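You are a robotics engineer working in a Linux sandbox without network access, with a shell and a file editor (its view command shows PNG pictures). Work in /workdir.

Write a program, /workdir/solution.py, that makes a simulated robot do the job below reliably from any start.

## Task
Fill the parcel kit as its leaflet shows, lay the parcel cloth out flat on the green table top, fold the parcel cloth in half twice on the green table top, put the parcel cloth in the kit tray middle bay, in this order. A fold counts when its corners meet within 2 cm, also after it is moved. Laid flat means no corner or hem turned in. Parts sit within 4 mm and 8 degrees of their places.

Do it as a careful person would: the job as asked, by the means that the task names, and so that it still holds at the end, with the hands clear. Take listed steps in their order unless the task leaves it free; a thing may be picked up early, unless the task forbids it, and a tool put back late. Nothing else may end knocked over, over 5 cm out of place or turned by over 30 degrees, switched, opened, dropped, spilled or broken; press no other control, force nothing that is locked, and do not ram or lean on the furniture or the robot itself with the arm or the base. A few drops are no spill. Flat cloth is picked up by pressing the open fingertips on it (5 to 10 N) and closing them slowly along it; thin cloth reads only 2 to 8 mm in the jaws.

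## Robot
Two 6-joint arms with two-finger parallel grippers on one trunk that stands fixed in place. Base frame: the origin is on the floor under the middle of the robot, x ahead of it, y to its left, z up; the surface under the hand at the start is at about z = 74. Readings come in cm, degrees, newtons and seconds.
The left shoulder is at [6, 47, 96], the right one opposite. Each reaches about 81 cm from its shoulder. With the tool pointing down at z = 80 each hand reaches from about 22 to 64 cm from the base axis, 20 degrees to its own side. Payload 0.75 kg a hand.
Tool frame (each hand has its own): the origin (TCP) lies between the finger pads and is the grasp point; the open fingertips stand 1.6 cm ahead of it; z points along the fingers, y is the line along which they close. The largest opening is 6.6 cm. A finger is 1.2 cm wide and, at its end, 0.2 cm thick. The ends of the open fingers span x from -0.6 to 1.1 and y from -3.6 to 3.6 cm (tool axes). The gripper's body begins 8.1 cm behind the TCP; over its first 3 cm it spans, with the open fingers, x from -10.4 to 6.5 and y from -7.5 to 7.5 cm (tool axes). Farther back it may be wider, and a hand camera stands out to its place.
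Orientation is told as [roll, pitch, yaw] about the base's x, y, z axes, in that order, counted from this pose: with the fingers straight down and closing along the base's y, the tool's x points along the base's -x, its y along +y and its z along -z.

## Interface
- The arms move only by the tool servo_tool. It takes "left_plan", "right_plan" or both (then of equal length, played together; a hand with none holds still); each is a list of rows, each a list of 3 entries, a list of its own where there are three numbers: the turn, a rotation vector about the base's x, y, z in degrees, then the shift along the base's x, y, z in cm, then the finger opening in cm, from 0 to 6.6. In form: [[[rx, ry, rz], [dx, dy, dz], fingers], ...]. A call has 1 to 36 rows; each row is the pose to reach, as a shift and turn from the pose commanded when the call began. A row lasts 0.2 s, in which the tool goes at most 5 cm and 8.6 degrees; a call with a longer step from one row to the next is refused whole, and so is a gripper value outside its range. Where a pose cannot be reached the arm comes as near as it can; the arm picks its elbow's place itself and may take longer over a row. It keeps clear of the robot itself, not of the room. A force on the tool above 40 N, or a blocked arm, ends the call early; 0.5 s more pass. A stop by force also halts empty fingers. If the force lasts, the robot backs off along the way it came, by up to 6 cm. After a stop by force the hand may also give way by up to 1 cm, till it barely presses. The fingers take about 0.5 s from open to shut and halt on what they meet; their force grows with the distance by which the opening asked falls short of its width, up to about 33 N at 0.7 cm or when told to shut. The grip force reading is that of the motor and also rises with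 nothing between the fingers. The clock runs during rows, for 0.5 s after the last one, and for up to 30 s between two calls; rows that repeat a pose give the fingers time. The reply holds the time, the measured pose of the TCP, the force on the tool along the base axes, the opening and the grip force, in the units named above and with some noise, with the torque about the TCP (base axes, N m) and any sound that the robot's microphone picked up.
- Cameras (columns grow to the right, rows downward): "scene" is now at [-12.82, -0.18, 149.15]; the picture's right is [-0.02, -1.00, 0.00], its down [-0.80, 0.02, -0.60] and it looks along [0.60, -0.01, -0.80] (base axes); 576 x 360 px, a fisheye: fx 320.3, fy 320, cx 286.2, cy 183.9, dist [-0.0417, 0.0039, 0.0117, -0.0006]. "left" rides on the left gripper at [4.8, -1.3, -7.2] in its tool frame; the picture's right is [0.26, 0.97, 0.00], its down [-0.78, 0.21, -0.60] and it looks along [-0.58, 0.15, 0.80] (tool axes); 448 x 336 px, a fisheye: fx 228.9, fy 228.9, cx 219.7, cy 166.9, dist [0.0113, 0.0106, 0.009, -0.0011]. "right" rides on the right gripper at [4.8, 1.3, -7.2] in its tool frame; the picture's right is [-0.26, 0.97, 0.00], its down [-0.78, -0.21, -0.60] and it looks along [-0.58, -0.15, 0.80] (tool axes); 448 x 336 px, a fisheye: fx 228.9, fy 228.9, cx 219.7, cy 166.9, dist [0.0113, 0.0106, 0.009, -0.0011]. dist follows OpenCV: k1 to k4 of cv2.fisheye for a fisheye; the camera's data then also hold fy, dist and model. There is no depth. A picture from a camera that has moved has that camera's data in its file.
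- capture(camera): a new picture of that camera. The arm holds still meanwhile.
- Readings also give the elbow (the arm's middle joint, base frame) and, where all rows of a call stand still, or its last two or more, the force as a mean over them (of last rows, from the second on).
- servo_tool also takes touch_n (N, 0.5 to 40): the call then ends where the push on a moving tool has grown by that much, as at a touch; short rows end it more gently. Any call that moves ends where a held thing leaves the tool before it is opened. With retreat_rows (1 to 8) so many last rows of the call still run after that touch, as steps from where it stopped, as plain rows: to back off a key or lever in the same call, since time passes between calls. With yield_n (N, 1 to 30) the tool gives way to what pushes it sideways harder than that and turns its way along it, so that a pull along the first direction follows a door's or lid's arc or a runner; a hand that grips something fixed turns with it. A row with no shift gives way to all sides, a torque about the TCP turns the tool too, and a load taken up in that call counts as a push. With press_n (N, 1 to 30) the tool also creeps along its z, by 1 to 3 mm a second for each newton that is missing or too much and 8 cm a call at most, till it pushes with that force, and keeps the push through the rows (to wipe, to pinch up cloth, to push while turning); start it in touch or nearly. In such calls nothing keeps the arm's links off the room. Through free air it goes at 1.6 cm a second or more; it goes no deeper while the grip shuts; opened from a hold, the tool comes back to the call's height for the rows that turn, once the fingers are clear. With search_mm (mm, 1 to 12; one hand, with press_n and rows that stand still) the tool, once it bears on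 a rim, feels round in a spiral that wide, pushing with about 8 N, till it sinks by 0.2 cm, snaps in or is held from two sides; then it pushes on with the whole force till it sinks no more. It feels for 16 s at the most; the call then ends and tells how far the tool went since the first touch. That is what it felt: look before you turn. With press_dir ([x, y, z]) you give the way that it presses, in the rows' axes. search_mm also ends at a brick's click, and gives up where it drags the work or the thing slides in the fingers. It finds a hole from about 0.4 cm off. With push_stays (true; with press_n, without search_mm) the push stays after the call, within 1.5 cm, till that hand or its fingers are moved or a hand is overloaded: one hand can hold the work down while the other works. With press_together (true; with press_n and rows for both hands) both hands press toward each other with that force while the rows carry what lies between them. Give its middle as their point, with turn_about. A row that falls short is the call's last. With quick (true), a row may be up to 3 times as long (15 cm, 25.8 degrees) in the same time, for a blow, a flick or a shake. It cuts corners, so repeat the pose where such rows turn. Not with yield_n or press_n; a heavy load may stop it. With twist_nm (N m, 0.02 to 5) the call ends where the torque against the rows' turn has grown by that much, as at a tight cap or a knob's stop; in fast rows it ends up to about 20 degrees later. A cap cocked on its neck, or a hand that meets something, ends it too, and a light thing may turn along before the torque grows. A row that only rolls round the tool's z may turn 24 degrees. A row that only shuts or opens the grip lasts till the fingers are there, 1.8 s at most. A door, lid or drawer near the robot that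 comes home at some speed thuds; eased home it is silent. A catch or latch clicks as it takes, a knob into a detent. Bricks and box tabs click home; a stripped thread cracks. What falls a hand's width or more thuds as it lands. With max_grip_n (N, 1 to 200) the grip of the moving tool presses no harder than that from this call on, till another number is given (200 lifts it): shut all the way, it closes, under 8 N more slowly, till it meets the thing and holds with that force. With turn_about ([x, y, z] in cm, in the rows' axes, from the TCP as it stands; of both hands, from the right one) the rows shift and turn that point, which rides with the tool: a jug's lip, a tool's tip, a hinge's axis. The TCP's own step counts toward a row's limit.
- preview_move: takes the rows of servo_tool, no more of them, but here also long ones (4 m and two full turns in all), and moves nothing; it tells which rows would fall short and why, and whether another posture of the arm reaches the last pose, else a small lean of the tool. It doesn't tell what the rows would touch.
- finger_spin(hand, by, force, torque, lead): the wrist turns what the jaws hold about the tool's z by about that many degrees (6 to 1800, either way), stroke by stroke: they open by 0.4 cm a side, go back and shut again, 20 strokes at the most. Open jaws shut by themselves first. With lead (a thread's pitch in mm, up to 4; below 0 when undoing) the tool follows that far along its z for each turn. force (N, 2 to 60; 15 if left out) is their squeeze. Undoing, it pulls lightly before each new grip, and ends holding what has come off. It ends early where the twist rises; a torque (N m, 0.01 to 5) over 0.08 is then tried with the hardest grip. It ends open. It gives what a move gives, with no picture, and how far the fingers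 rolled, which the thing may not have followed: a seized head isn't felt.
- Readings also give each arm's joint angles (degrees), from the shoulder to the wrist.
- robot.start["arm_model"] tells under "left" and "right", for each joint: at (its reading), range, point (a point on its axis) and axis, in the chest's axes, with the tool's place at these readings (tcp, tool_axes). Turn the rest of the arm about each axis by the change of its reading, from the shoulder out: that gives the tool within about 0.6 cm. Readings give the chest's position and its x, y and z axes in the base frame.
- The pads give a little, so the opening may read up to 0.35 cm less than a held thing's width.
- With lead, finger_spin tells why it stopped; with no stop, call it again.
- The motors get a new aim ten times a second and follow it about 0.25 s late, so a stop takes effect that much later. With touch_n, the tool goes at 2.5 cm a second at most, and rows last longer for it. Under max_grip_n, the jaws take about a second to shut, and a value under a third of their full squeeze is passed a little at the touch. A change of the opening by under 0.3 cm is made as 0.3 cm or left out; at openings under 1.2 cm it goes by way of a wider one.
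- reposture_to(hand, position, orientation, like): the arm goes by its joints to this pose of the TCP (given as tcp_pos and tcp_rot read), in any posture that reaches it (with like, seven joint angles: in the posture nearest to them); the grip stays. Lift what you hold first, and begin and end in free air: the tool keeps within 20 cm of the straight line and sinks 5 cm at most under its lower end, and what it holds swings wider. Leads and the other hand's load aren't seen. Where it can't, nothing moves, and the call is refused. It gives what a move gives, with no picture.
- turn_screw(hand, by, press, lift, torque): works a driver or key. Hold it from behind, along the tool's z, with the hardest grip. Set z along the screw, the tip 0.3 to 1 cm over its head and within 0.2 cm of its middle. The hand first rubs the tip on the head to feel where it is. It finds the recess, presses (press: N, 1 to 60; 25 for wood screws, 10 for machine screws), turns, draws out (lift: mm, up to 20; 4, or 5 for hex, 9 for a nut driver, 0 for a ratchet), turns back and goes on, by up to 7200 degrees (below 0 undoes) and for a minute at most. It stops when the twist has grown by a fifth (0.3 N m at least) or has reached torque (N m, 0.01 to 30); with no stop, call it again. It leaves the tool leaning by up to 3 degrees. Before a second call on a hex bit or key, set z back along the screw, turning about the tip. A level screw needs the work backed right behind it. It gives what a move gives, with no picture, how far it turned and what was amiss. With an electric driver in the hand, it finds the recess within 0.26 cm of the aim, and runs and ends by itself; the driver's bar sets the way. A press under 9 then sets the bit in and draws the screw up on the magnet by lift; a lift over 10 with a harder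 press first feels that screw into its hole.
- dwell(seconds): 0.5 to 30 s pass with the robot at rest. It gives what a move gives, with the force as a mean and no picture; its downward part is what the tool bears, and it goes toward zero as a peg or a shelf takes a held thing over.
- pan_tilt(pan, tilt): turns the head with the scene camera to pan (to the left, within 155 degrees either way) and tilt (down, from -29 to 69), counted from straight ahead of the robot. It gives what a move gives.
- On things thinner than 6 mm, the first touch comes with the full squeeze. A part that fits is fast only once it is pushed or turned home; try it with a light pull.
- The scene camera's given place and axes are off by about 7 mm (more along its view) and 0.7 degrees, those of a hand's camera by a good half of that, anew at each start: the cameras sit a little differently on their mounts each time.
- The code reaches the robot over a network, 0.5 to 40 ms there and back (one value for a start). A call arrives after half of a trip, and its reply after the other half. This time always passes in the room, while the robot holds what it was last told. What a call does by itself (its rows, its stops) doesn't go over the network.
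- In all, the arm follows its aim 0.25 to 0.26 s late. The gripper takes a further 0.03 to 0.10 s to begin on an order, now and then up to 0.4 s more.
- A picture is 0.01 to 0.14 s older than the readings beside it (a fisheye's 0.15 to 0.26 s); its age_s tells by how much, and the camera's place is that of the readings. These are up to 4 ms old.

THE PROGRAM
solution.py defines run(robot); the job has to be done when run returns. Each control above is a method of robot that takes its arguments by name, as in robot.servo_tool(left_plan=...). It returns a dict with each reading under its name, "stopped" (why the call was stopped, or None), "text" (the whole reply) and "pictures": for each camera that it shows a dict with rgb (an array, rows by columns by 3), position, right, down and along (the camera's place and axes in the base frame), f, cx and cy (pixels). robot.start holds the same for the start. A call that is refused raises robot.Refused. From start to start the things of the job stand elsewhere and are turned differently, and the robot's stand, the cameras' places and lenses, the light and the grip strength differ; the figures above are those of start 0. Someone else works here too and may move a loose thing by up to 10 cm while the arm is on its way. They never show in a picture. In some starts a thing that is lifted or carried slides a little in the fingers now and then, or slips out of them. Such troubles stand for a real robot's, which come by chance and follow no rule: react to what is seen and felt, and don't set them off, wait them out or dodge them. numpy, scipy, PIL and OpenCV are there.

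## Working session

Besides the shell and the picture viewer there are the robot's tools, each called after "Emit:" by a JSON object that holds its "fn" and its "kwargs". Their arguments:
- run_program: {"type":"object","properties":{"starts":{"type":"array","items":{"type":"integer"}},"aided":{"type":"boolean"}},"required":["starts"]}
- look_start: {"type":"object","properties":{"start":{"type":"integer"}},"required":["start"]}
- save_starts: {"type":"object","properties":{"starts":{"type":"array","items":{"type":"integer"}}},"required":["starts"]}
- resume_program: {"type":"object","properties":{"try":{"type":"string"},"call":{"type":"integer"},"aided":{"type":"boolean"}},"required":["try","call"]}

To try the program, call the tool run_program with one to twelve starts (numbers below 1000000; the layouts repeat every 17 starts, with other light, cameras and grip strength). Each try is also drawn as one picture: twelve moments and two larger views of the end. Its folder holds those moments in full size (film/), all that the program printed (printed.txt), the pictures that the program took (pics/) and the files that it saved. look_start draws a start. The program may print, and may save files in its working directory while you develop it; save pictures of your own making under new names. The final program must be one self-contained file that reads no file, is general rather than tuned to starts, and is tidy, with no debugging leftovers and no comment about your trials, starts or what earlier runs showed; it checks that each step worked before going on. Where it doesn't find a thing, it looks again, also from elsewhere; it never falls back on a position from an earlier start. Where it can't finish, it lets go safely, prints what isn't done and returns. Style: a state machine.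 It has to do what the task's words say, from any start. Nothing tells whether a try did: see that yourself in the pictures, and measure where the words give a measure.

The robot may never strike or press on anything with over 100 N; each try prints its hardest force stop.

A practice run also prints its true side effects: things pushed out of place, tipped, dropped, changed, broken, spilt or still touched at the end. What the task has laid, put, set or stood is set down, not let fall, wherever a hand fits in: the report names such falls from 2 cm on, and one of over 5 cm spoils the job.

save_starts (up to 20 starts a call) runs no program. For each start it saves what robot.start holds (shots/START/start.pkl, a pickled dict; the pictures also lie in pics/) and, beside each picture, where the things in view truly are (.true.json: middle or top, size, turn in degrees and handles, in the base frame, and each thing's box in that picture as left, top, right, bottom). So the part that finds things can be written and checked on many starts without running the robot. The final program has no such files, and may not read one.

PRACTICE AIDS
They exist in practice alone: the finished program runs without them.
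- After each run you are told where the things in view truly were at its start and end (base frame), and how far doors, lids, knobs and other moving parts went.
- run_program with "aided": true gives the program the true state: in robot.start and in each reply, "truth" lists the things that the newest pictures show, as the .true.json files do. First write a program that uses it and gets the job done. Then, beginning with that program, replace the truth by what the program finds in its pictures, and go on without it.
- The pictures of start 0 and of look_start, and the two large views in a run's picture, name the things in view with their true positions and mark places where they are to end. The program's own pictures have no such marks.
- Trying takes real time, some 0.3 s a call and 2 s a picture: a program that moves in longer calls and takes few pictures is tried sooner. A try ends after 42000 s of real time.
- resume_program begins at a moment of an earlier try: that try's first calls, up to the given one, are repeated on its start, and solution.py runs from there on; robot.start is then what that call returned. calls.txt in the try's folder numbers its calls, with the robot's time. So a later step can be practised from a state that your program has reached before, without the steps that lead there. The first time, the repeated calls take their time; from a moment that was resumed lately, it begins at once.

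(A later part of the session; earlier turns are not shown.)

```bash
cd /workdir && cat src/g_cloth.py src/z_job.py
```

```text
# ---------------------------------------------------------------- handling cloth

LEANS = np.array([np.zeros(3)] + [angle * axis for angle in (12, 24, 36, 48) for axis in ring(12)])
LEANED = np.array([rot(lean) for lean in LEANS])


def trailing(end, away, length, drag, slack=0.0):
    """Stops that lay hanging cloth down so that it trails from just short of end in the direction away.

    It hangs taut all the way, so its tail is dragged a little; any slack is piled up halfway along.
    """
    laid, dragged, piled = np.array([[-0.12, 0.04, 0.16, 0.33, 0.55, 0.78, 0.92], [0, 0.25, 0.6, 0.7, 0.8, 0.9, 0.97],
                                     [1, 1, 1, 1, 0, 0, 0]])[..., None]
    length -= slack
    return (end + (length * (1 - laid.clip(0)) ** 1.7 + drag * (1 - dragged)) * away
            + (length * (1 - laid) + slack * piled + 0.7) * Z)


def grazing(tips, onward, length, run, drag):
    """Stops that sweep hanging cloth over the table, from so far before the place for its tips, lay it down and drag it taut."""
    ahead = np.r_[-run, 2.5 - run, np.array([0.11, 0.47, 0.77, 0.93, 1]) * (length + 0.5), length + np.linspace(0.5, drag + 0.6, 4)[1:]]
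    heights = np.r_[length + 4.2, length + 1.8, np.array([0.84, 0.6, 0.3, 0.1, 0, 0, 0, 0]) * length + 0.9]
    return tips + ahead[:, None] * onward + heights[:, None] * Z


def upright_yaw(T):
    return heading(swing(T[:3, 2], -Z) @ T[:3, 1]) - 90


def contact(T):
    """The point of the shut fingertips that bears on the table at this pose, in the tool's axes."""
    return PAD - 0.85 * np.clip(T[..., 2, :1] / 0.2, -1, 1) * X


class Grab:
    """A pinch: the open fingertips stand about a point, and the hand moves on by its draw while they shut.

    They close along a heading, give or take the slack; the heel raises the finger on the heading's side.
    The cloth is then taken through the stops, with the hand's spins about the vertical; a stop is a
    place for the fingertips in the air, or another grab on the table.
    """

    def __init__(self, point, closing, opening, draw=np.zeros(3), slack=0, heel=0.0):
        self.point, self.closing, self.opening, self.draw, self.slack = point, closing, opening, draw, slack
        self.heel = rot(heel * turn(2, closing - 90)[:, 0])
        self.stops, self.spins = (), ()

    @property
    def shut(self):
        return self.point + self.draw

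    def attitudes(self, yaw):
        """The orientations of the tool that serve at this yaw, and their costs."""
        pitches = np.arange(-48, 49, 4)
        return self.heel @ tool(yaw, pitches), (pitches / 28) ** 2

    def widen(self, by):
        """Opens it wider, on the side to which the hand draws; tells how far that moves the shut fingers."""
        by = min(by, OPEN - self.opening)
        shift = by / 2 * unit(self.draw)
        self.point, self.draw, self.opening = self.point + shift, self.draw + shift, self.opening + by
        return 2 * shift


def skid(points, closings, opening, slack=0):
    """A grab that is not shut, but slides on the table through these points."""
    grab, *stops = (Grab(point, closing, opening, slack=slack) for point, closing in zip(points, closings))
    grab.stops, grab.spins = stops, np.array(closings[1:]) - closings[0]
    return grab


class Ear:
    """A corner whose edges run along and across, with a line that leads into the cloth from so far inside them."""

    def __init__(self, tip, along, across, angle, margins):
        self.tip, self.along, self.across = tip, along, across
        self.start = tip + np.dot(margins, (along, across))
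        self.way = turn(2, angle)[:2, 0] @ (along, across)

    def at(self, depth):
        return self.start + depth * self.way

    def pinch(self, opening, heel=0.0):
        """Gathers the ear towards the inner finger, which stands still."""
        return Grab(self.at(opening / 2), heading(self.way), opening, opening / 2 * self.way, heel=heel)


class Hands:
    """Pinches cloth with one hand or both, carries it and lays it down."""

    def __init__(self, rig, cloth):
        self.rig, self.cloth = rig, cloth

    @property
    def holding(self):
        return [arm for arm in self.rig.arms if arm.grip == 0 and not arm.load and arm.width > 0.07]

    # ------------------------------------------------------------ planning

    def stances(self, arm, stop, yaw):
        """Poses and costs at a stop, for a hand that comes with about this yaw."""
        if isinstance(stop, Grab):
            _, poses, costs = zip(*self.footings(arm, stop, yaw + wrap(stop.closing + 90 - yaw, 180)))
            return np.concatenate(poses), np.concatenate(costs)
        R = LEANED @ tool(yaw)
        poses = pose(stop - R @ PAD, R)
        return poses, (norm(LEANS) / 30) ** 2 + self.rig.effort(arm, poses, poses, 1.5, [self.cloth])

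    def footings(self, arm, grab, yaw):
        """For each yaw about this one: that yaw, and poses and costs for the shut fingers."""
        for off in range(-grab.slack, grab.slack + 1, 15):
            R, costs = grab.attitudes(yaw + off)
            poses = pose(grab.point, R) @ pose(-contact(R))
            poses[:, 2, 3] += grab.point[2] - lowest_tip(poses, grab.opening)
            efforts = self.rig.effort(arm, poses, shifted(poses, 5 * Z), grab.opening, [self.cloth])
            if grab.draw.any():
                poses = shifted(poses, grab.draw)
                efforts = np.maximum(efforts, self.rig.effort(arm, poses, poses, 1.5, [self.cloth]))
            yield yaw + off, poses, costs + (off / 25) ** 2 + efforts

    def pinches(self, arm, grab):
        return [entry for flip in (-90, 90) for entry in self.footings(arm, grab, grab.closing + flip)
                if np.isfinite(entry[2]).any()]

    def ease(self, arm, grab):
        return min((costs.min() for _, _, costs in self.pinches(arm, grab)), default=np.inf)

    def courses(self, arm, grab):
        """For each yaw at which the hand can pinch: the poses and costs at the pinch and at each stop."""
        for yaw, poses, costs in self.pinches(arm, grab):
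            course = [(poses, costs)]
            for stop, spin in zip(grab.stops, grab.spins):
                course.append(self.stances(arm, stop, yaw + spin))
                if not np.isfinite(course[-1][1]).any():
                    break
            else:
                yield course

    def together(self, choices, before):
        """The cheapest cost and poses, one of each hand's choices, that keep the hands apart."""
        ranked = []
        for arm, (poses, costs) in choices.items():
            if before:
                jumps = np.abs(arm.ik(poses)[0] - arm.ik(before[arm])[0]).max(1)
                costs = np.where(jumps < 150, costs + norm(poses[:, :3, 2] - before[arm][:3, 2]), np.inf)
            best = np.argsort(costs)[:min(28, np.isfinite(costs).sum())]
            centres, radii = arm.balls(poses[best], 2.5)
            ranked.append([(costs[k], poses[k], (own, radii)) for k, own in zip(best, centres)])
        for entries in sorted(itertools.product(*ranked), key=lambda entries: sum(e[0] for e in entries)):
            if len(entries) == 1 or apart(entries[0][2], entries[1][2]) > 2.0:
                return sum(e[0] for e in entries), {arm: e[1] for arm, e in zip(choices, entries)}
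        return np.inf, None

    def plan(self, grabs):
        """The cost, and the hands' poses at the pinch and at each stop."""
        def least(courses):
            return sum(costs.min() * (0.2 if k else 1) for course in courses for k, (_, costs) in enumerate(course))

        best = (np.inf, None)
        options = itertools.product(*(list(self.courses(arm, grab)) for arm, grab in grabs.items()))
        for courses in sorted(options, key=least)[:25]:
            total, plan = 0, []
            for choices in zip(*courses):
                if max(total, least(courses)) < best[0]:
                    cost, poses = self.together(dict(zip(grabs, choices)), plan and plan[-1])
                    total += cost * (0.2 if plan else 1)
                    plan.append(poses)
            if len(plan) == len(courses[0]) and total < best[0]:
                best = (total, plan)
        return best

    def onward(self, stops):
        """The poses that take the hands on through these stops; None if there are none."""
        plan = [{arm: arm.tcp for arm in stops}]
        for own in zip(*stops.values()):
            choices = {arm: self.stances(arm, stop, upright_yaw(arm.tcp)) for arm, stop in zip(stops, own)}
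            plan.append(self.together(choices, plan[-1])[1])
            if not plan[-1]:
                return None
        return plan[1:]

    # ------------------------------------------------------------ moving

    def staging(self, arm, T, away):
        """A pose in free air, farther from the other hand, from which the tool glides to T."""
        poses = np.array([shifted(T, 1.5 * away + back * unit(arm.shoulder - pos(T)) + up * Z)
                          for back, up in ((5, 3), (5, 8), (2.5, 8), (0, 8))] + [T])
        ways = np.array([shifted(T, share * (pos(poses) - pos(T))) for share in (1, 0.7, 0.4)])
        gaps = self.rig.clearance(arm, ways.reshape(-1, 4, 4), alone=True).reshape(3, -1) + [[0], [0.5], [1]]
        return poses[np.where(arm.ik(poses)[1] > 0, np.minimum(gaps.min(0), 2.0), -np.inf).argmax()]

    def hover(self, poses, openings):
        """Brings the hands over these poses, and parks a hand that has none."""
        for arm, opening in openings.items():
            arm.grip = opening
        above = {arm: shifted(T, 5 * Z) for arm, T in poses.items()}
        goals = {arm: arm.park for arm in self.rig.arms if norm(pos(arm.tcp) - pos(arm.park)) > 3} | above
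        crowded = len(above) == 2 and apart(*(arm.balls(T, OPEN) for arm, T in above.items())) < 7
        if crowded:
            middle = np.mean([pos(T) for T in above.values()], 0)
            goals = {arm: self.staging(arm, T, unit(pos(T) - middle)) for arm, T in above.items()}
        self.rig.go_all(goals)
        if crowded:
            self.rig.glide({arm: [T] for arm, T in above.items()})

    def press(self, poses, force):
        """Presses the fingertips down at these poses; gives the poses at which they bear."""
        def push(poses):
            self.rig.must({arm: np.array([arm.pressing(arm.ik(T)[0], share * force) for share in (0, 0.4, 0.8, 1)])
                           for arm, T in poses.items()}, free=False, cloth="pressed")

        self.rig.glide({arm: [shifted(T, 0.3 * Z)] for arm, T in poses.items()}, 0.6, free=False, cloth="held")
        push(poses)
        gaps = {arm: arm.tcp[2, 3] - T[2, 3] for arm, T in poses.items()}
        others = {arm: shifted(poses[arm], (gap - 0.1 * (gap > 0)) * Z) for arm, gap in gaps.items() if abs(gap - 0.05) > 0.25}
        if others:
            push(others)
        log('pressed', [(pos(a.tcp) - pos(T), a.force, a.tcp[2, 1] * 57, a.tcp[2, 0] * 57) for a, T in poses.items()])  # DBG
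        return poses | others

    def stroke(self, poses, moves, openings, force):
        """Presses the fingertips down and draws them along, while they slowly go to these openings."""
        poses = self.press(poses, force)
        rows = int(max(abs(openings[arm] - arm.width) for arm in poses) / 0.35) + 1
        shares = np.linspace(0, 1, rows + 1)[1:, None]
        paths = {arm: np.array([arm.pressing(q, force) for q in arm.ik(shifted(T, shares * moves[arm]))[0]])
                 for arm, T in poses.items()}
        self.rig.must(paths, free=False, openings=openings, cloth="pressed", max_grip_n=200)
        log('stroked', [(pos(a.tcp) - pos(T) - moves[a], a.force, a.width) for a, T in poses.items()])  # DBG

    def drag(self, plan, force):
        """Presses the fingertips on the cloth at the plan's first poses, and slides it along through the others."""
        self.press(plan[0], force)
        for before, poses in zip(plan, plan[1:]):
            self.rig.glide({arm: [shifted(T, (arm.tcp - before[arm])[2, 3] * Z)] for arm, T in poses.items()},
                           1.8, force, free=False, cloth="pressed")
            log('dragged', [(pos(a.tcp) - pos(T), a.force, np.degrees(np.arccos(-T[2, 2]))) for a, T in poses.items()])  # DBG
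        self.lift(plan[0], 7)

    def lift(self, arms, height):
        """Raises the fingertips to this height, whether or not the pleats stay in them."""
        self.rig.glide({arm: [shifted(arm.tcp, (TABLE + height - lowest_tip(arm.tcp)) * Z)] for arm in arms},
                       0.9, free=False, cloth="held")

    def take(self, grabs, poses, least, force=9):
        """Pinches until each hand holds cloth of at least its given thickness."""
        for attempt in range(4):
            starts = {arm: shifted(T, -grabs[arm].draw) for arm, T in poses.items()}
            self.rig.glide({arm: [shifted(T, Z)] for arm, T in starts.items()})
            self.stroke(starts, {arm: grabs[arm].draw for arm in poses}, dict.fromkeys(poses, 0), force + attempt)
            self.lift(poses, 2.0)
            log('lifted', attempt, [(a.name, grabs[a].opening, a.width) for a in poses]); dbg.shots(self, 'pinched')  # DBG
            poses = {arm: T for arm, T in poses.items() if arm.width < (least[arm] if attempt < 2 else 0.07)}
            if not poses:
                return
            if any(grabs[arm].draw.any() for arm in poses):
                self.undo(grabs, poses)
            poses = {arm: shifted(T, grabs[arm].widen(0.5)) for arm, T in poses.items()}
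            self.rig.fingers({arm: grabs[arm].opening for arm in poses})
        raise Retry("a pinch caught no cloth")

    def carry(self, plan, step=2.0, free=False):
        if not plan:
            raise Retry("the hands cannot carry the cloth that way")
        self.rig.glide({arm: [poses[arm] for poses in plan] for arm in plan[0]}, step, free=free, cloth="held")
        if len(self.holding) < len(plan[0]):
            raise Retry("the cloth has left the fingers")

    def stretch(self, poses):
        """Draws the hands apart along y until the cloth holds them back; tells how far apart they are then."""
        (left, right), lags = self.rig.arms, []
        for _ in range(22):
            poses = {left: shifted(poses[left], 0.8 * Y), right: shifted(poses[right], -0.8 * Y)}
            self.carry([poses], 1.0)
            span = norm(apply(left.tcp, PAD) - apply(right.tcp, PAD))
            lags.append((poses[left] - poses[right] - left.tcp + right.tcp)[1, 3])
            if lags[-1] > min(lags) + 0.8 or span > 41:
                break
        log('stretch', span, lags)  # DBG
        return span

    def undo(self, grabs, poses):
        """Opens the fingers while they press, which smooths the cloth between them."""
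        self.stroke(poses, {arm: -grabs[arm].draw for arm in poses}, {arm: grabs[arm].opening for arm in poses}, 6)
        self.lift(poses, 1.8)

    def lay(self, grabs, plan):
        """Carries the cloth along the plan, undoes the pinches at its end, and draws the hands back."""
        self.carry(plan and plan[:-1] + [{arm: shifted(T, up * Z) for arm, T in plan[-1].items()} for up in (2.4, 0.9)], 1.7)
        dbg.shots(self, 'landing')  # DBG
        self.undo(grabs, plan[-1])
        self.rig.glide({arm: [shifted(arm.tcp, 7 * Z)] for arm in grabs})

    def loosen(self, arms, opening, move, way_out):
        """Opens the fingers a little while the hands make a small move, and draws them out of the cloth."""
        self.rig.glide({arm: [shifted(arm.tcp, move)] for arm in arms}, norm(move) / 4, free=False, cloth="held",
                       openings=dict.fromkeys(arms, opening))
        self.rig.glide({arm: [shifted(arm.tcp, way_out), shifted(arm.tcp, way_out + 6 * Z)] for arm in arms},
                       1.5, free=False, cloth="held")

    def wipe(self, grabs, poses):
        """Smooths ears outward: of each hand, the inner finger pins the cloth while the other sweeps over it."""
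        self.rig.glide({arm: [shifted(T, 3.5 * Z)] for arm, T in poses.items()}, 1.5, openings=dict.fromkeys(poses, 0.9))
        self.stroke(poses, {arm: -0.86 * grabs[arm].draw for arm in poses}, dict.fromkeys(poses, OPEN), 5)
        self.lift(poses, 8)

    def release(self, arms):
        self.rig.fingers({arm: 4.0 for arm in arms}, step=1.5)
        self.rig.glide({arm: [shifted(arm.tcp, 2 * Z), shifted(arm.tcp, 9 * Z)] for arm in arms}, 1.8)

# ---------------------------------------------------------------- the job

class Job:
    """The state machine. Each state gives the name of the next one."""

    PATIENCE = {"kit": 20, "cloth": 46}

    def __init__(self, robot):
        self.rig = Rig(robot)
        self.finder = Finder(self.rig)
        self.kit = Kit(self.rig, self.finder)
        self.cloth = Cloth(self.rig, self.finder)
        self.calibrated = False
        self.views = []

    @property
    def carrier(self):
        return next((arm for arm in self.rig.arms[::-1] if arm.load), None)

    @property
    def progress(self):
        return sum(slot.thing is not None for slot in self.kit.slots) + self.cloth.stage

    def wake(self):
        rig = self.rig
        rig.call("pan_tilt", pan=-3, tilt=52)
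        rig.must({arm: arm.line(arm.tcp, pose(pos(arm.tcp) * (0, 1, 0) + (28, 0, 106), DOWN)) for arm in rig.arms})
        rig.park(*rig.arms)
        return "calibrate"

    def calibrate(self):
        self.finder.overview()
        snap('scene', self.finder.scene)  # DBG
        self.views = self.finder.calibrate()
        self.calibrated = True
        return "survey"

    def survey(self):
        self.finder.look_around(self.views)
        for t in self.finder.parts: log(t.shape.name, t.T, dbg.truth(t) if t.T is not None else '')  # DBG
        self.views = []
        return "take"

    def take(self):
        return self.kit.take() if self.kit.slot else "inspect"

    def pass_on(self):
        self.kit.pass_block()
        return "seat"

    def set_down(self):
        self.kit.set_down(self.carrier)
        return "take"

    def seat(self):
        self.kit.seat()
        return "take"

    def inspect(self):
        return self.cloth.inspect()

    def draw_out(self):
        return self.cloth.draw_out()

    def spread(self):
        return self.cloth.spread()

    def smooth(self):
        return self.cloth.smooth()

    def fetch(self):
        return self.cloth.fetch()

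    def fold(self):
        return self.cloth.fold()

    def fold_over(self):
        return self.cloth.fold_over()

    def slide(self):
        return self.cloth.slide()

    def stow(self):
        return self.cloth.stow()

    def check(self):
        return self.cloth.check()

    def regain(self):
        """Lays down whatever of the cloth the hands still hold."""
        self.cloth.put_down()
        return "inspect"

    def recover(self):
        """Frees the hands, looks at everything anew, and goes back to the step that is due."""
        rig, finder, kit = self.rig, self.finder, self.kit
        for arm in rig.arms[::-1]:
            if arm.load and not holds(arm, arm.load.shape):
                if rig.other(arm).load is None:
                    arm.load.T = arm.tcp @ arm.held
                    finder.lose(arm.load)
                arm.load = None
        if rig.left.load and rig.right.load:
            kit.let_go(rig.left, OPEN, 8)
        for arm in rig.arms:
            if not arm.load and arm.grip < 1:
                rig.fingers({arm: OPEN})
            rig.rise(arm)
        if not self.calibrated:
            rig.park(*rig.arms)
            return "calibrate"
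        if not self.carrier:
            kit.check_slot()
        rig.park(*rig.arms)
        tray = finder.tray.T
        finder.refresh(finder.overview())
        snap('recover', finder.scene)  # DBG
        if not self.carrier:
            finder.look_around([finder.scene], (False, True), finder.trace)
            return "take"
        arm, thing = self.carrier, self.carrier.load
        moved = norm(pos(finder.tray.T) - pos(tray)) > 1
        crowded = kit.staging(arm, thing, arm.held, kit.free_spots(thing))[1] is None
        if thing.standing and thing.shape is kit.slot.shape and (moved or crowded):
            return "seat" if arm is rig.right else "pass on" if isinstance(thing.shape, Block) else "set down"
        return "set down"

    def give_up(self):
        """Puts down what the hands hold, and tells what is left to do."""
        left = [f"the {slot.shape.name} is not in its place" for slot in self.kit.slots if not slot.thing]
        print("Not done:", "; ".join(left + list(Cloth.DUTIES[self.cloth.stage:])))
        for arm in self.rig.arms[::-1]:
            if arm.load:
                self.kit.abandon(arm)
        if not self.kit.slot:
            self.cloth.put_down()
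        return "finish"

    def finish(self):
        for arm in self.rig.arms:
            self.rig.rise(arm)
        self.rig.park(*self.rig.arms)
        return "done"

    STATES = {"wake": wake, "calibrate": calibrate, "survey": survey, "take": take, "pass on": pass_on,
              "set down": set_down, "seat": seat, "recover": recover, "inspect": inspect, "draw out": draw_out,
              "spread": spread, "smooth": smooth, "fetch": fetch, "fold": fold, "fold over": fold_over,
              "slide": slide, "stow": stow, "check": check, "regain": regain, "give up": give_up, "finish": finish}

    def run(self, state="wake"):
        best, idle = self.progress, 0
        while state != "done":
            dbg.mark(self, state, globals())  # DBG
            try:
                state = self.STATES[state](self)
            except Retry as problem:
                print(f"{state}: {problem}")
                log('RETRY', problem)  # DBG
                state = {"give up": "finish", "finish": "done"}.get(state, "recover" if self.kit.slot else "regain")
            best, idle = max(best, self.progress), 0 if self.progress > best else idle + 1
            if idle >= self.PATIENCE["kit" if self.kit.slot else "cloth"] and state not in ("give up", "finish", "done"):
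                state = "give up"


def run(robot):
    if (again := dbg.resumed(robot, globals())): return again[0].run(again[1])  # DBG
    Job(robot).run()
```

```bash
cd /workdir && cat src/h_cloth.py | head -300
```

```text
# ---------------------------------------------------------------- laying out, folding and stowing the cloth

class Cloth:
    """Spreads the cloth by its corners, folds it twice, and lays it in the tray.

    It is folded from far to near, then from right to left, so its four corners end at the near left.
    """

    SIZES = ((SHORT, LONG), (LONG, SHORT / 2), (LONG / 2, SHORT / 2))
    DUTIES = ("the cloth is not laid flat", "its first fold is not made", "its second fold is not made",
              "it is not in the middle bay")

    def __init__(self, rig, finder):
        self.rig, self.finder = rig, finder
        self.hands = Hands(rig, finder.cloth)
        self.outline = self.expected = self.tail = self.pinched = self.bared = self.closed = None
        self.spans = []
        self.rounds = self.folds = self.slides = self.stage = 0
        self.smoothed = False

    @property
    def board(self):
        """Where the leaflet begins, behind the place for the cloth."""
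        return apply(self.finder.leaflet.T, [[0, -LEAFLET.WIDTH / 2, 0], [0, 8, 0]])[:, 0].min()

    @property
    def wall(self):
        """Where the tray begins, to the right of the place for the cloth."""
        return apply(self.finder.tray.T, TRAY.pieces()[0])[:, 1].max()

    # ------------------------------------------------------------ looking

    def picture(self, arm=None):
        view = self.rig.picture(arm)
        for thing in (self.finder.leaflet, self.finder.tray):
            for piece in thing.shape.pieces():
                view.hide(apply(thing.T, piece), 2)
        dbg.view(self, view)  # DBG
        return view

    def seen(self, *views):
        return Outline(views, self.finder.front, right=min(-48, self.finder.tray.T[1, 3] - 14))

    def expect(self, middle, one, other):
        """Notes a rectangle as the place where the cloth should now be."""
        shares = mesh(*[np.linspace(-0.54, 0.54, 7)] * 2)
        points = (middle + shares[np.abs(shares).max(1) > 0.5] @ (one, other))[:, :2]
        self.expected = np.maximum(points, (self.finder.front + 0.8, -np.inf))

    def look(self):
        """Looks at the cloth from both sides, and again wherever its border was hidden."""
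        rig, finder = self.rig, self.finder
        points, self.expected = self.expected, None
        for arm in rig.arms:
            arm.grip = OPEN
        if points is None:
            rig.park(*rig.arms)
            finder.overview()
            points = self.seen(self.picture()).rim[::10]
        middle, views = points.mean(0), []
        wanted = {arm: points[np.sign(arm.shoulder[1]) * (points - middle)[:, 1] > -3] for arm in rig.arms}
        for distance in (36, 30, 38):
            goals = {arm: rig.viewpoint(arm, on_table((own.min(0) + own.max(0)) / 2), distance,
                                        pitches=(-15, -30, -45, 0), points=on_table(own)) for arm, own in wanted.items()}
            goals = {arm: T for arm, T in goals.items() if T is not None}
            crowded = len(goals) == 2 and apart(*(arm.balls(T, OPEN) for arm, T in goals.items())) < 4
            for group in [{arm: T} for arm, T in goals.items()] if crowded else [goals]:
                rig.go_all(({rig.other(arm): rig.other(arm).park for arm in group} if crowded else {}) | group)
                views += [self.picture(arm) for arm in group]
            scene = self.picture()
            self.outline = self.seen(scene, *views)
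            hidden = self.outline.rim[~self.outline.sure]
            if len(hidden) < 12:
                break
            hidden = hidden[norm(hidden - hidden[len(hidden) // 2]) < 15]
            wanted = {min(rig.arms, key=lambda arm: norm(arm.shoulder[:2] - hidden.mean(0))): hidden}
        finder.cloth.shape, finder.cloth.T = Heap(self.outline.chart, self.outline.mask), np.eye(4)
        dbg.outline(self, [scene] + views)  # DBG

    def approach(self, grabs, poses):
        """Brings the hands over their pinches, makes sure that the cloth still lies as it did, and gives their views."""
        self.hands.hover({arm: shifted(T, -grabs[arm].draw) for arm, T in poses.items()},
                         {arm: grab.opening for arm, grab in grabs.items()})
        views = {arm: self.picture(arm) for arm in grabs}
        inner = on_table(self.outline.chart.xy[cv2.erode(np.uint8(self.outline.mask), np.ones((7, 7))) > 0], 0.15)
        gone = Outline.STEP ** 2 * max((view.sees(inner) & (sample(view.covered(), view.pixel(inner)) < 0.2)).sum()
                                       for view in views.values())
        log('gone', gone)  # DBG
        if gone > 15:
            raise Retry("the cloth has been moved")
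        return views

    def offset(self, view, ear, reach):
        """How far from an ear's supposed tip the view shows its outermost edges to meet; nothing, if not within reach."""
        try:
            now = Outline([view], self.finder.front, ear.tip)
        except Retry:
            return np.zeros(3)
        axes = np.array([ear.along, ear.across])
        rim, tip = (on_table(now.rim[now.sure]) - ear.tip) @ axes.T, np.zeros(2)
        for radius in (reach + 3, 4.5):
            near = rim[norm(rim - tip) < radius]
            if len(near) < 20:
                return np.zeros(3)
            tip = np.percentile(near, 10, axis=0)
        log('offset', ear.tip[:2], tip, len(near), norm(near - tip).min())  # DBG
        return tip @ axes * (norm(tip) < reach and norm(near - tip).min() < 1.8)

    def inspect(self):
        """Tells the step that the cloth is ready for."""
        self.look()
        size, flat = self.SIZES[self.folds], self.folds == 0
        if flat and not self.smoothed and not self.outline.fault(size, 2.2, 3.5, False):
            return "smooth"
        fault = self.outline.fault(size, *((1.2, 2.2), (2.4, 3.5), (2.8, 3.5))[self.folds], flat)
        if fault and self.folds and dbg.V.get('go on'): log('FAULT', fault); fault = None  # DBG
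        if fault:
            print(f"the cloth is not {'flat' if flat else 'folded well'} yet: {fault}")
            self.folds = self.slides = 0
        self.stage = 0 if fault else self.folds + 1
        if fault:
            return "spread" if self.rounds else "draw out"
        return ("fold", "fold over", "stow")[self.folds]

    # ------------------------------------------------------------ spreading

    def draw_out(self):
        """Drags the heap's near lobes apart and towards the robot, which bares the corners that lie in them."""
        hands, points = self.hands, self.outline.chart.xy[self.outline.mask]
        self.rounds += 1
        for near, aside in itertools.product((max(29, self.finder.front + 9), 34), (0, -4)):
            ends = on_table((near, max(5 + aside, self.wall + 24))) + np.outer((1, -1), dbg.V.get('span', 33) / 2 * Y)
            grabs = {}
            for arm, outward, end in zip(self.rig.arms, (150, -127), ends):
                reach = points @ turn(2, outward)[:2, 0]
                start = on_table(points[reach > reach.max() - 3].mean(0))
                way = start + np.array([(0, 0, 0), (0.15, 0.35, 0), (0.35, 0.7, 0), (0.65, 0.92, 0), (1, 1, 0)]) * (end - start)
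                grabs[arm] = skid(way, heading(way - arm.shoulder) + 90, 1.8, 30)
            cost, plan = hands.plan(grabs)
            log('draw way', [g.point[:2] for g in grabs.values()], ends[:, :2].tolist(), cost)  # DBG
            if plan:
                self.approach(grabs, plan[0])
                hands.drag(plan, 7)
                self.bared = ends
                self.expect(ends.mean(0) + 11 * X, 28 * X, 38 * Y)
                return "inspect"
        return "spread"

    def pairs(self):
        """Pairs of corners, the most promising first: those that look most like the ends of a long hem."""
        found, last = [], np.array(self.spans[-2:])
        short = 0.25 if self.spans and last[-1] < 32.5 else 1.0 if len(last) == 2 and (abs(last - 36) < 4).all() else 0.6
        for a, b in itertools.combinations(self.outline.corners()[:7], 2):
            share, angle = self.outline.between(a.point, b.point), abs(wrap(a.inward - b.inward))
            adjacent, long = expit(28 * (0.39 - share)), expit(60 * share - 0.06 * angle - 10)
            value = 0.1 + adjacent * (long + short * (1 - long))
            for corner in (a, b):
                value *= np.interp(corner.score, (0, 0.1, 0.2, 0.4, 0.55), (0.3, 0.45, 0.7, 1.1, 1.25))
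                if self.tail is not None and (corner.point - self.outline.middle) @ self.tail > 4:
                    value *= 1.25
                if self.bared is not None and norm(self.bared - corner.point).min() < 6:
                    value *= 2
            if self.tail is not None and last[-1] >= 40:
                value *= 1 if sum(norm(self.pinched - corner.point).min() < 8 for corner in (a, b)) == 1 else 0.1
            if 17 < norm(b.point - a.point) < LONG + 2.5:
                found.append((value, a, b))
        return sorted(found, key=lambda entry: -entry[0])

    @staticmethod
    def corner_grab(corner):
        return Grab(corner.point + 2.3 * turn(2, corner.inward)[:, 0], corner.inward + 90, 4.4,
                    slack=30 if corner.score > 0.2 else 45)

    def lift_plan(self, corners):
        """The grabs that bring two corners up side by side, and to which side the cloth will trail from them."""
        left, right = self.rig.arms
        grabs = {arm: self.corner_grab(corner) for arm, corner in corners.items()}
        line, middle = grabs[left].point - grabs[right].point, (grabs[left].point + grabs[right].point) / 2
        body = sum(c.score * turn(2, c.inward)[:, 0] for c in corners.values()) + 0.02 * (self.outline.middle - middle)
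        sense, swivel = np.sign(np.cross(body, line)[2]), wrap(90 - heading(line))
        shares = np.array([0, 0.33, 0.66, 1])
        centres = middle + shares[:, None] * (on_table((36, 6)) - middle) + (7 + 25 * shares[:, None]) * Z
        for arm, side in ((left, 1), (right, -1)):
            spin = np.clip(wrap(90 - 90 * sense - 45 * side * sense - corners[arm].inward - swivel), -50, 50)
            grabs[arm].stops = [*(centres + side * 0.46 * turn(2, shares * swivel) @ line),
                                on_table((35 - 12 * sense, 9 + 18 * side), 1)]
            grabs[arm].spins = np.r_[shares, 1] * (swivel + spin)
        return grabs, sense

    def choose(self):
        """The best pair of corners that the hands can take: grabs, plan and side; None if there is none."""
        left, right = self.rig.arms
        pairs, ease, options = self.pairs(), {}, []
        least = 0.18 if norm(self.outline.middle - on_table((36, 5))) > 13 else 0
        for value, a, b in pairs:
            for corners in ({left: a, right: b}, {left: b, right: a}):
                for key in corners.items():
                    if key not in ease:
                        ease[key] = self.hands.ease(key[0], self.corner_grab(key[1]))
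                if unit(corners[left].point - corners[right].point)[1] > -0.45 and value > least * pairs[0][0]:
                    options.append((sum(ease[key] for key in corners.items()) / 6 - np.log(value), corners))
        for cost, corners in sorted(options, key=lambda entry: entry[0])[:6]:
            if np.isfinite(cost):
                grabs, sense = self.lift_plan(corners)
                effort, plan = self.hands.plan(grabs)
                log('pair', cost, effort, sense, [(a.name, c.point[:2], c.inward, c.score) for a, c in corners.items()])  # DBG
                if plan:
                    return grabs, plan, sense
        return None

    def hang(self, tips):
        """How far the cloth hangs down between the hands."""
        view, drops = self.picture(), np.arange(45, 15, -0.5)
        points = np.linspace(*tips, 15)[:, None] - drops[:, None] * Z
        covered = (sample(view.covered(), view.pixel(points)) * view.sees(points)).mean(0) > 0.25
        log('hang', drops[covered.argmax()], covered.any())  # DBG
        return np.clip(drops[covered.argmax()] - 1 if covered.any() else SHORT - 3, 24, LONG - 3)

    def spread(self):
        """Lifts two corners, stretches the cloth between them and lays it down trailing."""
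        hands = self.hands
        self.rounds += 1
        choice = self.choose()
        if not choice or self.rounds % 8 == 0:
            return "fetch"
        grabs, plan, sense = choice
        self.approach(grabs, plan[0])
        hands.take(grabs, plan[0], dict.fromkeys(grabs, 0.12))
        self.finder.cloth.T, self.bared, self.smoothed = None, None, False
        hands.carry(plan[1:-1], 2.5)
        self.lay_out(hands.stretch(plan[-2]), sense)
        return "inspect"

    def lay_out(self, span, sense):
        """Lays down the cloth that hangs between the hands, trailing from them along x with this sense."""
        rig, hands, front = self.rig, self.hands, self.finder.front
        sides = dict(zip(rig.arms, (Y, -Y)))
        length = SHORT - 3 if span < 40 else 23.0
        if span <= 32.5:
            hands.carry(hands.onward({arm: [on_table((35, 4), 44) + span / 2 * side] for arm, side in sides.items()}), 2.5)
            length = self.hang([apply(arm.tcp, PAD) for arm in rig.arms])
        depth = min(length + 3, SHORT)
        least = front + (1.3 if front < 20 else 2.5)
        near = np.clip(self.board - SHORT - 4.4, least, max(23, least)) + (SHORT - depth) / 2
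        drag = np.clip(self.board - 0.5 - near - depth if sense > 0 else near - 17.8, 2.0, 5)
        for smoothing, back, aside in itertools.product((True, False), (0, 1.5, 3.5), (0, -2.5, 3)):
            middle = on_table((near + depth / 2, max(9.3 if span > 32.5 else 6, self.wall + 8 + span / 2) + aside))
            end = middle - sense * (depth / 2 - 3 - back) * X
            way = trailing(end, sense * X, length, drag, length + 3 - depth)
            way = way if smoothing else np.vstack([way, end + 0.8 * Z])
            draws = {arm: 1.5 * (sense * X - side) for arm, side in sides.items()}
            landings = {arm: Grab(end + span / 2 * side - draws[arm], upright_yaw(arm.tcp) + 90, 4.6, draws[arm], 30)
                        for arm, side in sides.items() if smoothing}
            plan = hands.onward({arm: [*(way + span / 2 * side), *([landings[arm]] if smoothing else [])]
                                 for arm, side in sides.items()})
            if plan:
                break
        log('lay', span, sense, near, length, smoothing, back, aside, plan and list(plan[-1].values()))  # DBG
        if landings:
            hands.lay(landings, plan)
        else:
            hands.carry(plan)
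            hands.release(rig.arms)
        self.tail, self.pinched = sense * X, end + np.outer((0.5, -0.5), span * Y)
        self.spans.append(span)
        self.expect(middle, X * depth, Y * max(span + 6, 34))

    def smooth(self):
        """Wipes out the corners that were pinched, and any other that is not sharp."""
        hands, quad = self.hands, self.outline.quad()
        sharp = [corner.point for corner in self.outline.corners() if corner.score > 0.3]
        self.smoothed, self.expected = True, self.outline.rim[::10]
        for row in np.split(np.argsort(quad[:, 0]), 2):
            ears = {}
            for arm, k in zip(self.rig.arms, row[np.argsort(-quad[row, 1])]):
                if (all(norm(point - quad[k]) > 1.2 for point in sharp)
                        or self.tail is not None and norm(self.pinched - quad[k]).min() < 9):
                    sides = unit(quad[k - 3] - quad[k]), unit(quad[k - 1] - quad[k])
                    options = [Ear(quad[k], *sides, angle, (0, 0)).pinch(OPEN, -3) for angle in (45, 30, 60)]
                    costs = [hands.ease(arm, grab) + 1.5 * bool(number) for number, grab in enumerate(options)]
                    log('smooth', arm.name, quad[k][:2], costs)  # DBG
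                    if np.isfinite(min(costs)):
                        ears[arm] = options[np.argmin(costs)]
            plan = ears and hands.plan(ears)[1]
            if plan:
                hands.hover(plan[0], dict.fromkeys(ears, 0.9))
                hands.wipe(ears, plan[0])
        return "inspect"

    def fetch(self):
        """Brings the cloth within reach of both hands, or shakes it up, by taking it with one."""
        hands, options = self.hands, []
        middle, shake = self.outline.middle, self.rounds % 8 == 0
        for corner, arm in itertools.product(self.outline.corners()[:7], self.rig.arms):
            grab = self.corner_grab(corner)
            lead = unit(on_table((36, 3)) - middle)
            end = on_table((36, 3), 1) + 9 * lead
            grab.stops = [grab.point + 6 * Z, *([on_table((33, 3 - 8 * arm.sign), 44)] * shake), end + 6 * Z, end]
            grab.spins = np.zeros(len(grab.stops))
            options.append((hands.ease(arm, grab) / 3 - 3 * unit(corner.point - middle) @ lead - corner.score, arm, grab))
```

```bash
cd /workdir && cat src/h_cloth.py | tail -n +301; cat dev/e12.py
```

```text
        for _, arm, grab in sorted(options, key=lambda entry: entry[0])[:6]:
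            plan = hands.plan({arm: grab})[1]
            if plan:
                log('fetch', arm.name, grab.point, grab.stops[-1])  # DBG
                self.approach({arm: grab}, plan[0])
                hands.take({arm: grab}, plan[0], {arm: 0.12})
                self.finder.cloth.T = self.tail = None
                hands.carry(plan[1:], 2.5)
                hands.release([arm])
                return "inspect"
        raise Retry("no hand reaches the cloth")

    def put_down(self):
        """After a mishap: lowers what the hands still hold onto the middle of the table, and frees them."""
        rig, hands = self.rig, self.hands
        arms, self.expected = hands.holding, None
        for arm in rig.arms:
            if arm not in arms:
                rig.fingers({arm: max(arm.width, 3.0)})
                rig.rise(arm)
        if len(arms) == 1:
            rig.park(rig.other(arms[0]))
        tips = np.array([apply(arm.tcp, PAD) for arm in arms])
        if arms and (tips[:, 2].max() > TABLE + 4 or tips[:, 1].max() < self.wall):
            middle, height = tips.mean(0), tips[:, 2].max() - TABLE
            offsets = (tips - middle) * (1, 1, 0)
            offsets *= 15 / max(15, norm(offsets[0]))
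            lifts = [on_table(middle, 36), on_table((38, 2), 36)] * int(middle[1] < self.wall + 5)
            for x, y in ((29, 6), (33, 9), (27, 0), (36, 3)):
                way = np.array((lifts or [on_table((42, y), min(height, 36))])
                               + [on_table((x + 7, y), min(height, 36) / 2 + 1), on_table((x, y), 1)])
                plan = hands.onward({arm: way + offset for arm, offset in zip(arms, offsets)})
                if plan:
                    hands.carry(plan)
                    break
            self.tail = None
        if arms:
            hands.release(arms)

    # ------------------------------------------------------------ folding

    def crease_grabs(self, ends, opening, way, lift):
        """The grabs that lift the cloth by the crease between its ends, and take the crease's middle along a way."""
        across, grabs = unit(ends[0] - ends[1]), {}
        swivel, half = wrap(90 - heading(across)), norm(ends[0] - ends[1]) / 2 - dbg.V.get('inset', 2.6)
        for arm, sense in zip(self.rig.arms, (1, -1)):
            grab = grabs[arm] = Grab(ends.mean(0) + sense * half * across, heading(across) + 90, opening)
            middle = ends.mean(0) + lift * Z
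            grab.stops = np.vstack([middle + sense * half * across, (middle + way[0]) / 2 + sense * half * turn(2, swivel / 2) @ across,
                                    way + sense * half * Y])
            grab.spins = swivel * np.r_[0, 0.5, np.ones(len(way))]
        return grabs

    def lift_crease(self, grabs, plan, least, onward):
        """Pinches the crease, lays the cloth down double along the plan, and lets go."""
        hands = self.hands
        self.approach(grabs, plan[0])
        dbg.status('before fold')  # DBG
        hands.take(grabs, plan[0], dict.fromkeys(grabs, least))
        dbg.quick(self, 'taken', self.rig.right if self.folds else None)  # DBG
        self.finder.cloth.T = self.tail = None
        hands.carry(plan[1:4], 2.0)
        self.rig.call("dwell", seconds=0.5)
        dbg.scene(self, 'hanging')  # DBG
        hands.carry(plan[4:6], 1.5)
        dbg.scene(self, 'grazed')  # DBG
        hands.carry(plan[6:10], 1.5)
        dbg.quick(self, 'low')  # DBG
        for poses in plan[10:]:
            hands.carry([poses], dbg.V.get('drag step', 1.5))
            dbg.quick(self, 'dragged')  # DBG
        dbg.scene(self, 'landed')  # DBG
        hands.loosen(grabs, 3.0, 1.3 * onward + 0.1 * Z, 2.5 * (onward + Z))
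        dbg.quick(self, 'released')  # DBG

    def fold(self):
        """Pinches the cloth at both ends of the crease, lifts it so that it hangs double, and lays it down trailing."""
        quad = self.outline.quad()
        middles = (quad + np.roll(quad, -1, 0)) / 2
        ends = max((middles[::2], middles[1::2]), key=lambda ends: norm(ends[0] - ends[1]))
        hang = SHORT / 2 - 1.5
        for drag, y in itertools.product(dbg.V.get('drag 1', (6, 3, 0)), max(5, self.wall + 24) + np.array([0, -1.5])):
            tips = on_table((max(28, self.finder.front + 5), y))
            grabs = self.crease_grabs(ends[np.argsort(-ends[:, 1])], 4.5, grazing(tips, X, hang, tips[0] - 20.5, drag), hang + 5.5)
            cost, plan = self.hands.plan(grabs)
            log('fold way', ends[:, :2].round(1).tolist(), tips[:2], drag, cost)  # DBG
            if plan:
                break
        else:
            print("the hands do not reach the crease")
            return "spread"
        self.lift_crease(grabs, plan, 0.12, X)
        self.expect(tips + (SHORT / 4 + drag) * X, SHORT / 2 * X, LONG * Y)
        self.folds = 1
        return "inspect"

    def fold_again(self):
        """Lifts the strip by its middle in the same way, and lays it down with its closed edge towards the robot."""
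        quad = self.outline.quad()
        ends = np.array([row.mean(0) for row in np.split(quad[np.argsort(-quad[:, 0])], 2)]) - dbg.V.get('bias', 0.0) * Y
        hang = LONG / 2 - 1.5
        for x, y in itertools.product((54, 51, 48, 45), (-3, -7, 1)):
            tips = on_table((x, y))
            if y < self.wall + 12 or self.finder.leaflet.distance(tips + mesh((0, 7), (-8, 0, 8), [2])).min() < 0.5:
                continue
            drag = x - hang - dbg.V.get('end x', 25.5)
            grabs = self.crease_grabs(ends, dbg.V.get('opening', 4.5), grazing(tips, -X, hang, 7, drag), hang + 5.5)
            cost, plan = self.hands.plan(grabs)
            log('fold again way', ends[:, :2].round(1).tolist(), tips[:2], drag, cost, plan and list(plan[0].values()), plan and list(plan[-1].values()))  # DBG
            if plan:
                break
        else:
            return self.fold_over()
        self.lift_crease(grabs, plan, 0.12, -X)
        self.expect(tips - (LONG / 4 + drag) * X, LONG / 2 * X, SHORT / 2 * Y)
        self.folds, self.closed = 2, -X
        return "inspect"

    def fold_over(self):
        """Lifts the strip's right end with both hands, and turns it over onto the left end, which it draws near."""
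        rig, hands, quad = self.rig, self.hands, self.outline.quad()
        start, end = (row[np.argsort(row[:, 0])] for row in np.split(quad[np.argsort(quad[:, 1])], 2))
        along = unit(end[1] - start[1])
        across = np.cross(along, Z)
        ears = {rig.left: Ear(start[0], along, across, 0, (-0.65, 1.5)), rig.right: Ear(start[1], along, -across, 0, (-0.6, 1.6))}
        grabs = {arm: ear.pinch(4.6, 1.2) for arm, ear in ears.items()}
        arc = np.array([(-22.5, 22), (-18.5, 19), (-9, 13), (-3, 5.5), (0, 1.5)]) @ (along, Z)
        for y in max(5, self.wall + 24.5) + np.array([0, 1.5, -1.5]):
            move = (y - grabs[rig.left].shut[1]) * along
            for grab in grabs.values():
                grab.stops, grab.spins = grab.shut + np.vstack([3 * along + 6 * Z, move + arc]), np.zeros(6)
            cost, plan = hands.plan(grabs)
            log('fold over way', start[:, :2].round(1).tolist(), y, cost, plan and list(plan[0].values()))  # DBG
            if plan:
                break
        else:
            print("the hands do not reach the end of the folded cloth")
            self.folds = 0
            return "spread"
        views = self.approach(grabs, plan[0])
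        poses = {arm: shifted(T, self.offset(views[arm], ears[arm], 2.5)) for arm, T in plan[0].items()}
        dbg.quick(self, 'before')  # DBG
        hands.take(grabs, poses, dict.fromkeys(grabs, 0.24))
        dbg.quick(self, 'taken', rig.left)  # DBG
        self.finder.cloth.T = None
        hands.carry(plan[1:-1], 2.2)
        tail = Ear(start[0] + move + 7.7 * along, -along, across, 0, (0, 0))
        corner = tail.tip + self.offset(self.picture(rig.left), tail, 4)
        dbg.quick(self, 'aim', None, corner)  # DBG
        pads = {arm: apply(arm.tcp, PAD) * (1, 1, 0) for arm in grabs}
        goal = on_table(corner - 3.95 * along + 1.9 * across, 1.5) - pads[rig.left]
        hands.carry(hands.onward({arm: [pad + goal + 1.5 * Z, pad + goal] for arm, pad in pads.items()}), 1.0)
        hands.loosen(grabs, 2.4, 1.2 * along, along + 3 * Z)
        dbg.quick(self, 'folded', rig.left)  # DBG
        self.expect(corner - LONG / 4 * along + SHORT / 4 * across, LONG / 2 * along, SHORT / 2 * across)
        self.folds, self.closed = 2, -along
        grabs = {rig.left: Ear(corner + 0.4 * Z, -along, across, 0, (-0.35, 1.9)).pinch(OPEN, -2)}
        plan = hands.plan(grabs)[1]
        if plan:
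            rig.slide(rig.right, shifted(rig.right.tcp, 4 * Z - 10 * Y))
            hands.wipe(grabs, plan[0])
        return "inspect"

    # ------------------------------------------------------------ stowing

    def packet(self):
        """The packet's corners, the middle of its closed edge, and the direction in which that edge faces."""
        quad = self.outline.quad()
        middles = (quad + np.roll(quad, -1, 0)) / 2
        k = (unit(middles - quad.mean(0)) @ self.closed).argmax()
        self.closed = unit(middles[k] - middles[k - 2])
        return quad, middles[k], self.closed

    def bay(self):
        """The middle of the tray on the table, and the direction along its bays towards the robot."""
        T = self.finder.tray.T
        return on_table(pos(T)), -np.sign(T[0, 0]) * T[:3, 0]

    def lane(self, quad, goal, swivel):
        """The places of the packet's middle, and its turns, on a smooth way to the goal between tray and leaflet."""
        tray, leaflet, middle = self.finder.tray, self.finder.leaflet, quad.mean(0)
        rim = np.vstack(np.linspace(quad, np.roll(quad, 1, 0), 9)) - middle
        gate = (apply(tray.T, TRAY.half) + apply(leaflet.T, -LEAFLET.WIDTH / 2 * Y)) / 2
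        marks = np.array([middle, *[gate, on_table((goal[0], self.wall))] * int(middle[1] > self.wall), goal])
        arcs = np.r_[0, np.cumsum(norm(np.diff(marks[:, :2], axis=0)))]
        shares = np.linspace(0, 1, 3 + 2 * int(arcs[-1] / 8))
        way = np.array([*(np.interp(shares * arcs[-1], arcs, marks[:, k]) for k in (0, 1)), swivel * shares]).T

        def misfit(inner):
            way[1:-1] = inner.reshape(-1, 3)
            swept, steps = apply(pose(on_table(way, 1), turn(2, way[:, 2])), rim), np.diff(way, axis=0) * (1, 1, 0.2)
            gaps = np.minimum(box_distance(apply(inv(tray.T), swept)[..., :2], TRAY.half[:2]), leaflet.distance(swept))
            return np.r_[0.4 * steps.ravel(), np.diff(steps, axis=0).ravel(), np.maximum(3.5 - gaps, 0).ravel()]

        misfit(least_squares(misfit, way[1:-1].flatten(), max_nfev=30).x)
        gap = 3.5 - misfit(way[1:-1].copy())[6 * len(way) - 9:].max()  # DBG
        dbg.V['gap'] = gap  # DBG
        return on_table(way[::2]), way[::2, 2]

    def slide(self):
        """Slides the packet round the tray to behind its far wall, turning its closed edge towards the middle bay."""
        hands, arm = self.hands, self.rig.right
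        (quad, edge, closed), (centre, inward) = self.packet(), self.bay()
        middle, swivel = quad.mean(0), wrap(heading(inward) - heading(closed))
        goal = centre - (16.4 + norm(edge - middle)) * inward
        way, spins = self.lane(quad, goal, swivel)
        for share in (1, 0.5, 0):
            hold = share * dbg.V.get('hold', 0) * closed + 2.2 * np.cross(Z, closed)
            grab = skid(way + turn(2, spins) @ hold, heading(closed) + 90 + spins, 6.0)
            cost, plan = hands.plan({arm: grab})
            if plan:
                break
        log('slide way', middle[:2], swivel, 'gap', dbg.V['gap'], np.c_[way[:, :2], spins].round(0).tolist(), cost)  # DBG
        if not plan:
            raise Retry("the right hand cannot slide the packet")
        self.approach({arm: grab}, plan[0])
        dbg.quick(self, 'before slide')  # DBG
        hands.drag(plan, dbg.V.get('push', 7))
        dbg.quick(self, 'slid')  # DBG
        self.closed, self.slides = inward, self.slides + 1
        self.expect(goal, LONG / 2 * inward, SHORT / 2 * np.cross(Z, inward))
        return "inspect"

    def stow(self):
        """Pinches the packet's closed edge, and tows it over the far wall into the middle bay."""
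        rig, hands, finder, arm = self.rig, self.hands, self.finder, self.rig.right
        finder.follow(finder.tray, rig.picture())
        (quad, edge, closed), (centre, inward) = self.packet(), self.bay()
        side, swivel = np.cross(Z, inward), wrap(heading(inward) - heading(closed))
        beyond, aside = (centre - edge) @ inward, (quad.mean(0) - centre) @ side
        log('packet', beyond, aside, swivel)  # DBG
        if abs(beyond - 17.4) > 2.2 + self.slides / 4 or max(abs(aside), abs(swivel) / 7) > 1 + self.slides / 2:
            return "slide"
        grab = Ear(edge, -closed, np.cross(Z, closed), 0, (-0.65, 0)).pinch(dbg.V.get('ear', 5.5), 1.2)
        way = np.array([(-13, 7.5), (-6, 7), (0, 5.5), (4, 3.8), (11.3 - grab.opening + 0.5, 1.8)]) @ (inward, Z)
        grab.stops, grab.spins = np.vstack([grab.shut + 1.5 * inward + 6 * Z, centre + way]), swivel * np.r_[0, np.ones(5)]
        cost, plan = hands.plan({arm: grab})
        log('stow way', edge[:2], cost, plan and [plan[0][arm], plan[-1][arm]])  # DBG
        if not plan:
            raise Retry("the right hand cannot tow the packet into the tray")
        self.approach({arm: grab}, plan[0])
        dbg.quick(self, 's-before')  # DBG
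        hands.take({arm: grab}, plan[0], {arm: 0.28}, 9)
        dbg.quick(self, 's-taken', arm)  # DBG
        finder.cloth.T = None
        hands.carry(plan[1:3], 1.5)
        dbg.scene(self, 's-raised')  # DBG
        hands.carry(plan[3:5], 1.5)
        dbg.scene(self, 's-half')  # DBG
        hands.carry(plan[5:], 1.5)
        dbg.quick(self, 's-landed', arm)  # DBG
        hands.loosen([arm], 3.0, 1.2 * inward + 0.3 * Z, 3.5 * Z)
        dbg.quick(self, 's-opened')  # DBG
        return "check"

    def check(self):
        """Looks whether the packet lies in the middle bay, inside its walls."""
        rig, tray = self.rig, self.finder.tray
        floor = apply(tray.T, mesh(np.linspace(-7, 7, 15), np.linspace(-5, 5, 11), [TRAY.FLOOR + 1]))
        walls = apply(tray.T, TRAY.lines[np.abs(TRAY.lines[:, 1]) < 10, :3])
        rig.right.grip = OPEN
        goal = rig.viewpoint(rig.right, pos(tray.T), 28, pitches=(-30, -15, -45, 0), points=walls)
        if goal is not None:
            rig.go(rig.right, goal)
        view = rig.picture(rig.right)
        filled, covered = ((sample(view.share("cloth", "white", "tinted"), view.pixel(points)) > 0.5)[view.sees(points)]
                           for points in (floor, walls))
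        log('check', filled.sum(), len(filled), covered.sum(), len(covered)); dbg.view(self, view, 'check'); dbg.quick(self, 'stowed')  # DBG
        if filled.sum() < 0.4 * len(filled) + 1:
            raise Retry("the packet is not in the middle bay")
        self.stage = len(self.DUTIES)
        return "finish"
# ---- dev: fold experiments from a checkpoint; variants are popped from dev/queue.json
import os, time, traceback, json
def run(robot):
    T0 = time.time()
    job, state = dbg.resumed(robot, globals())
    q = json.load(open('/workdir/dev/queue.json')); V = q.pop(0); json.dump(q, open('/workdir/dev/queue.json', 'w'))
    dbg.V.update({'quick': 1, 'keep': 1, 'go on': 1, 'trace': 1} | V); log('XP VARIANT', V)
    c = job.cloth
    for k, v in V.get('set', {}).items(): setattr(c, k, v)
    states = Job.STATES | {'fold over': lambda job: job.cloth.fold_over() if V.get('kind') == 'A' else job.cloth.fold_again()}
    if os.path.exists('/workdir/dev/extra.py'): exec(open('/workdir/dev/extra.py').read(), globals()); states |= EXTRA
    state, todo = V.get('state', state), list(V.get('then', []))
    try:
        while state not in V.get('stop', ['stow']) + ['done', 'spread']:
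            dbg.mark(job, state, globals()); n = states[state](job); log('did', state, 'min', (time.time() - T0) / 60)
            state = todo.pop(0) if todo else n
    except Exception as e:
        log('EXCEPTION', traceback.format_exc()); print(traceback.format_exc()[-600:])
    dbg.mark(job, state, globals()); dbg.status('end')
    for l in open('log.txt'):
        if ' XP ' in l or 'lifted' in l: print(l.split(' mean ')[0][:150].rstrip())
```

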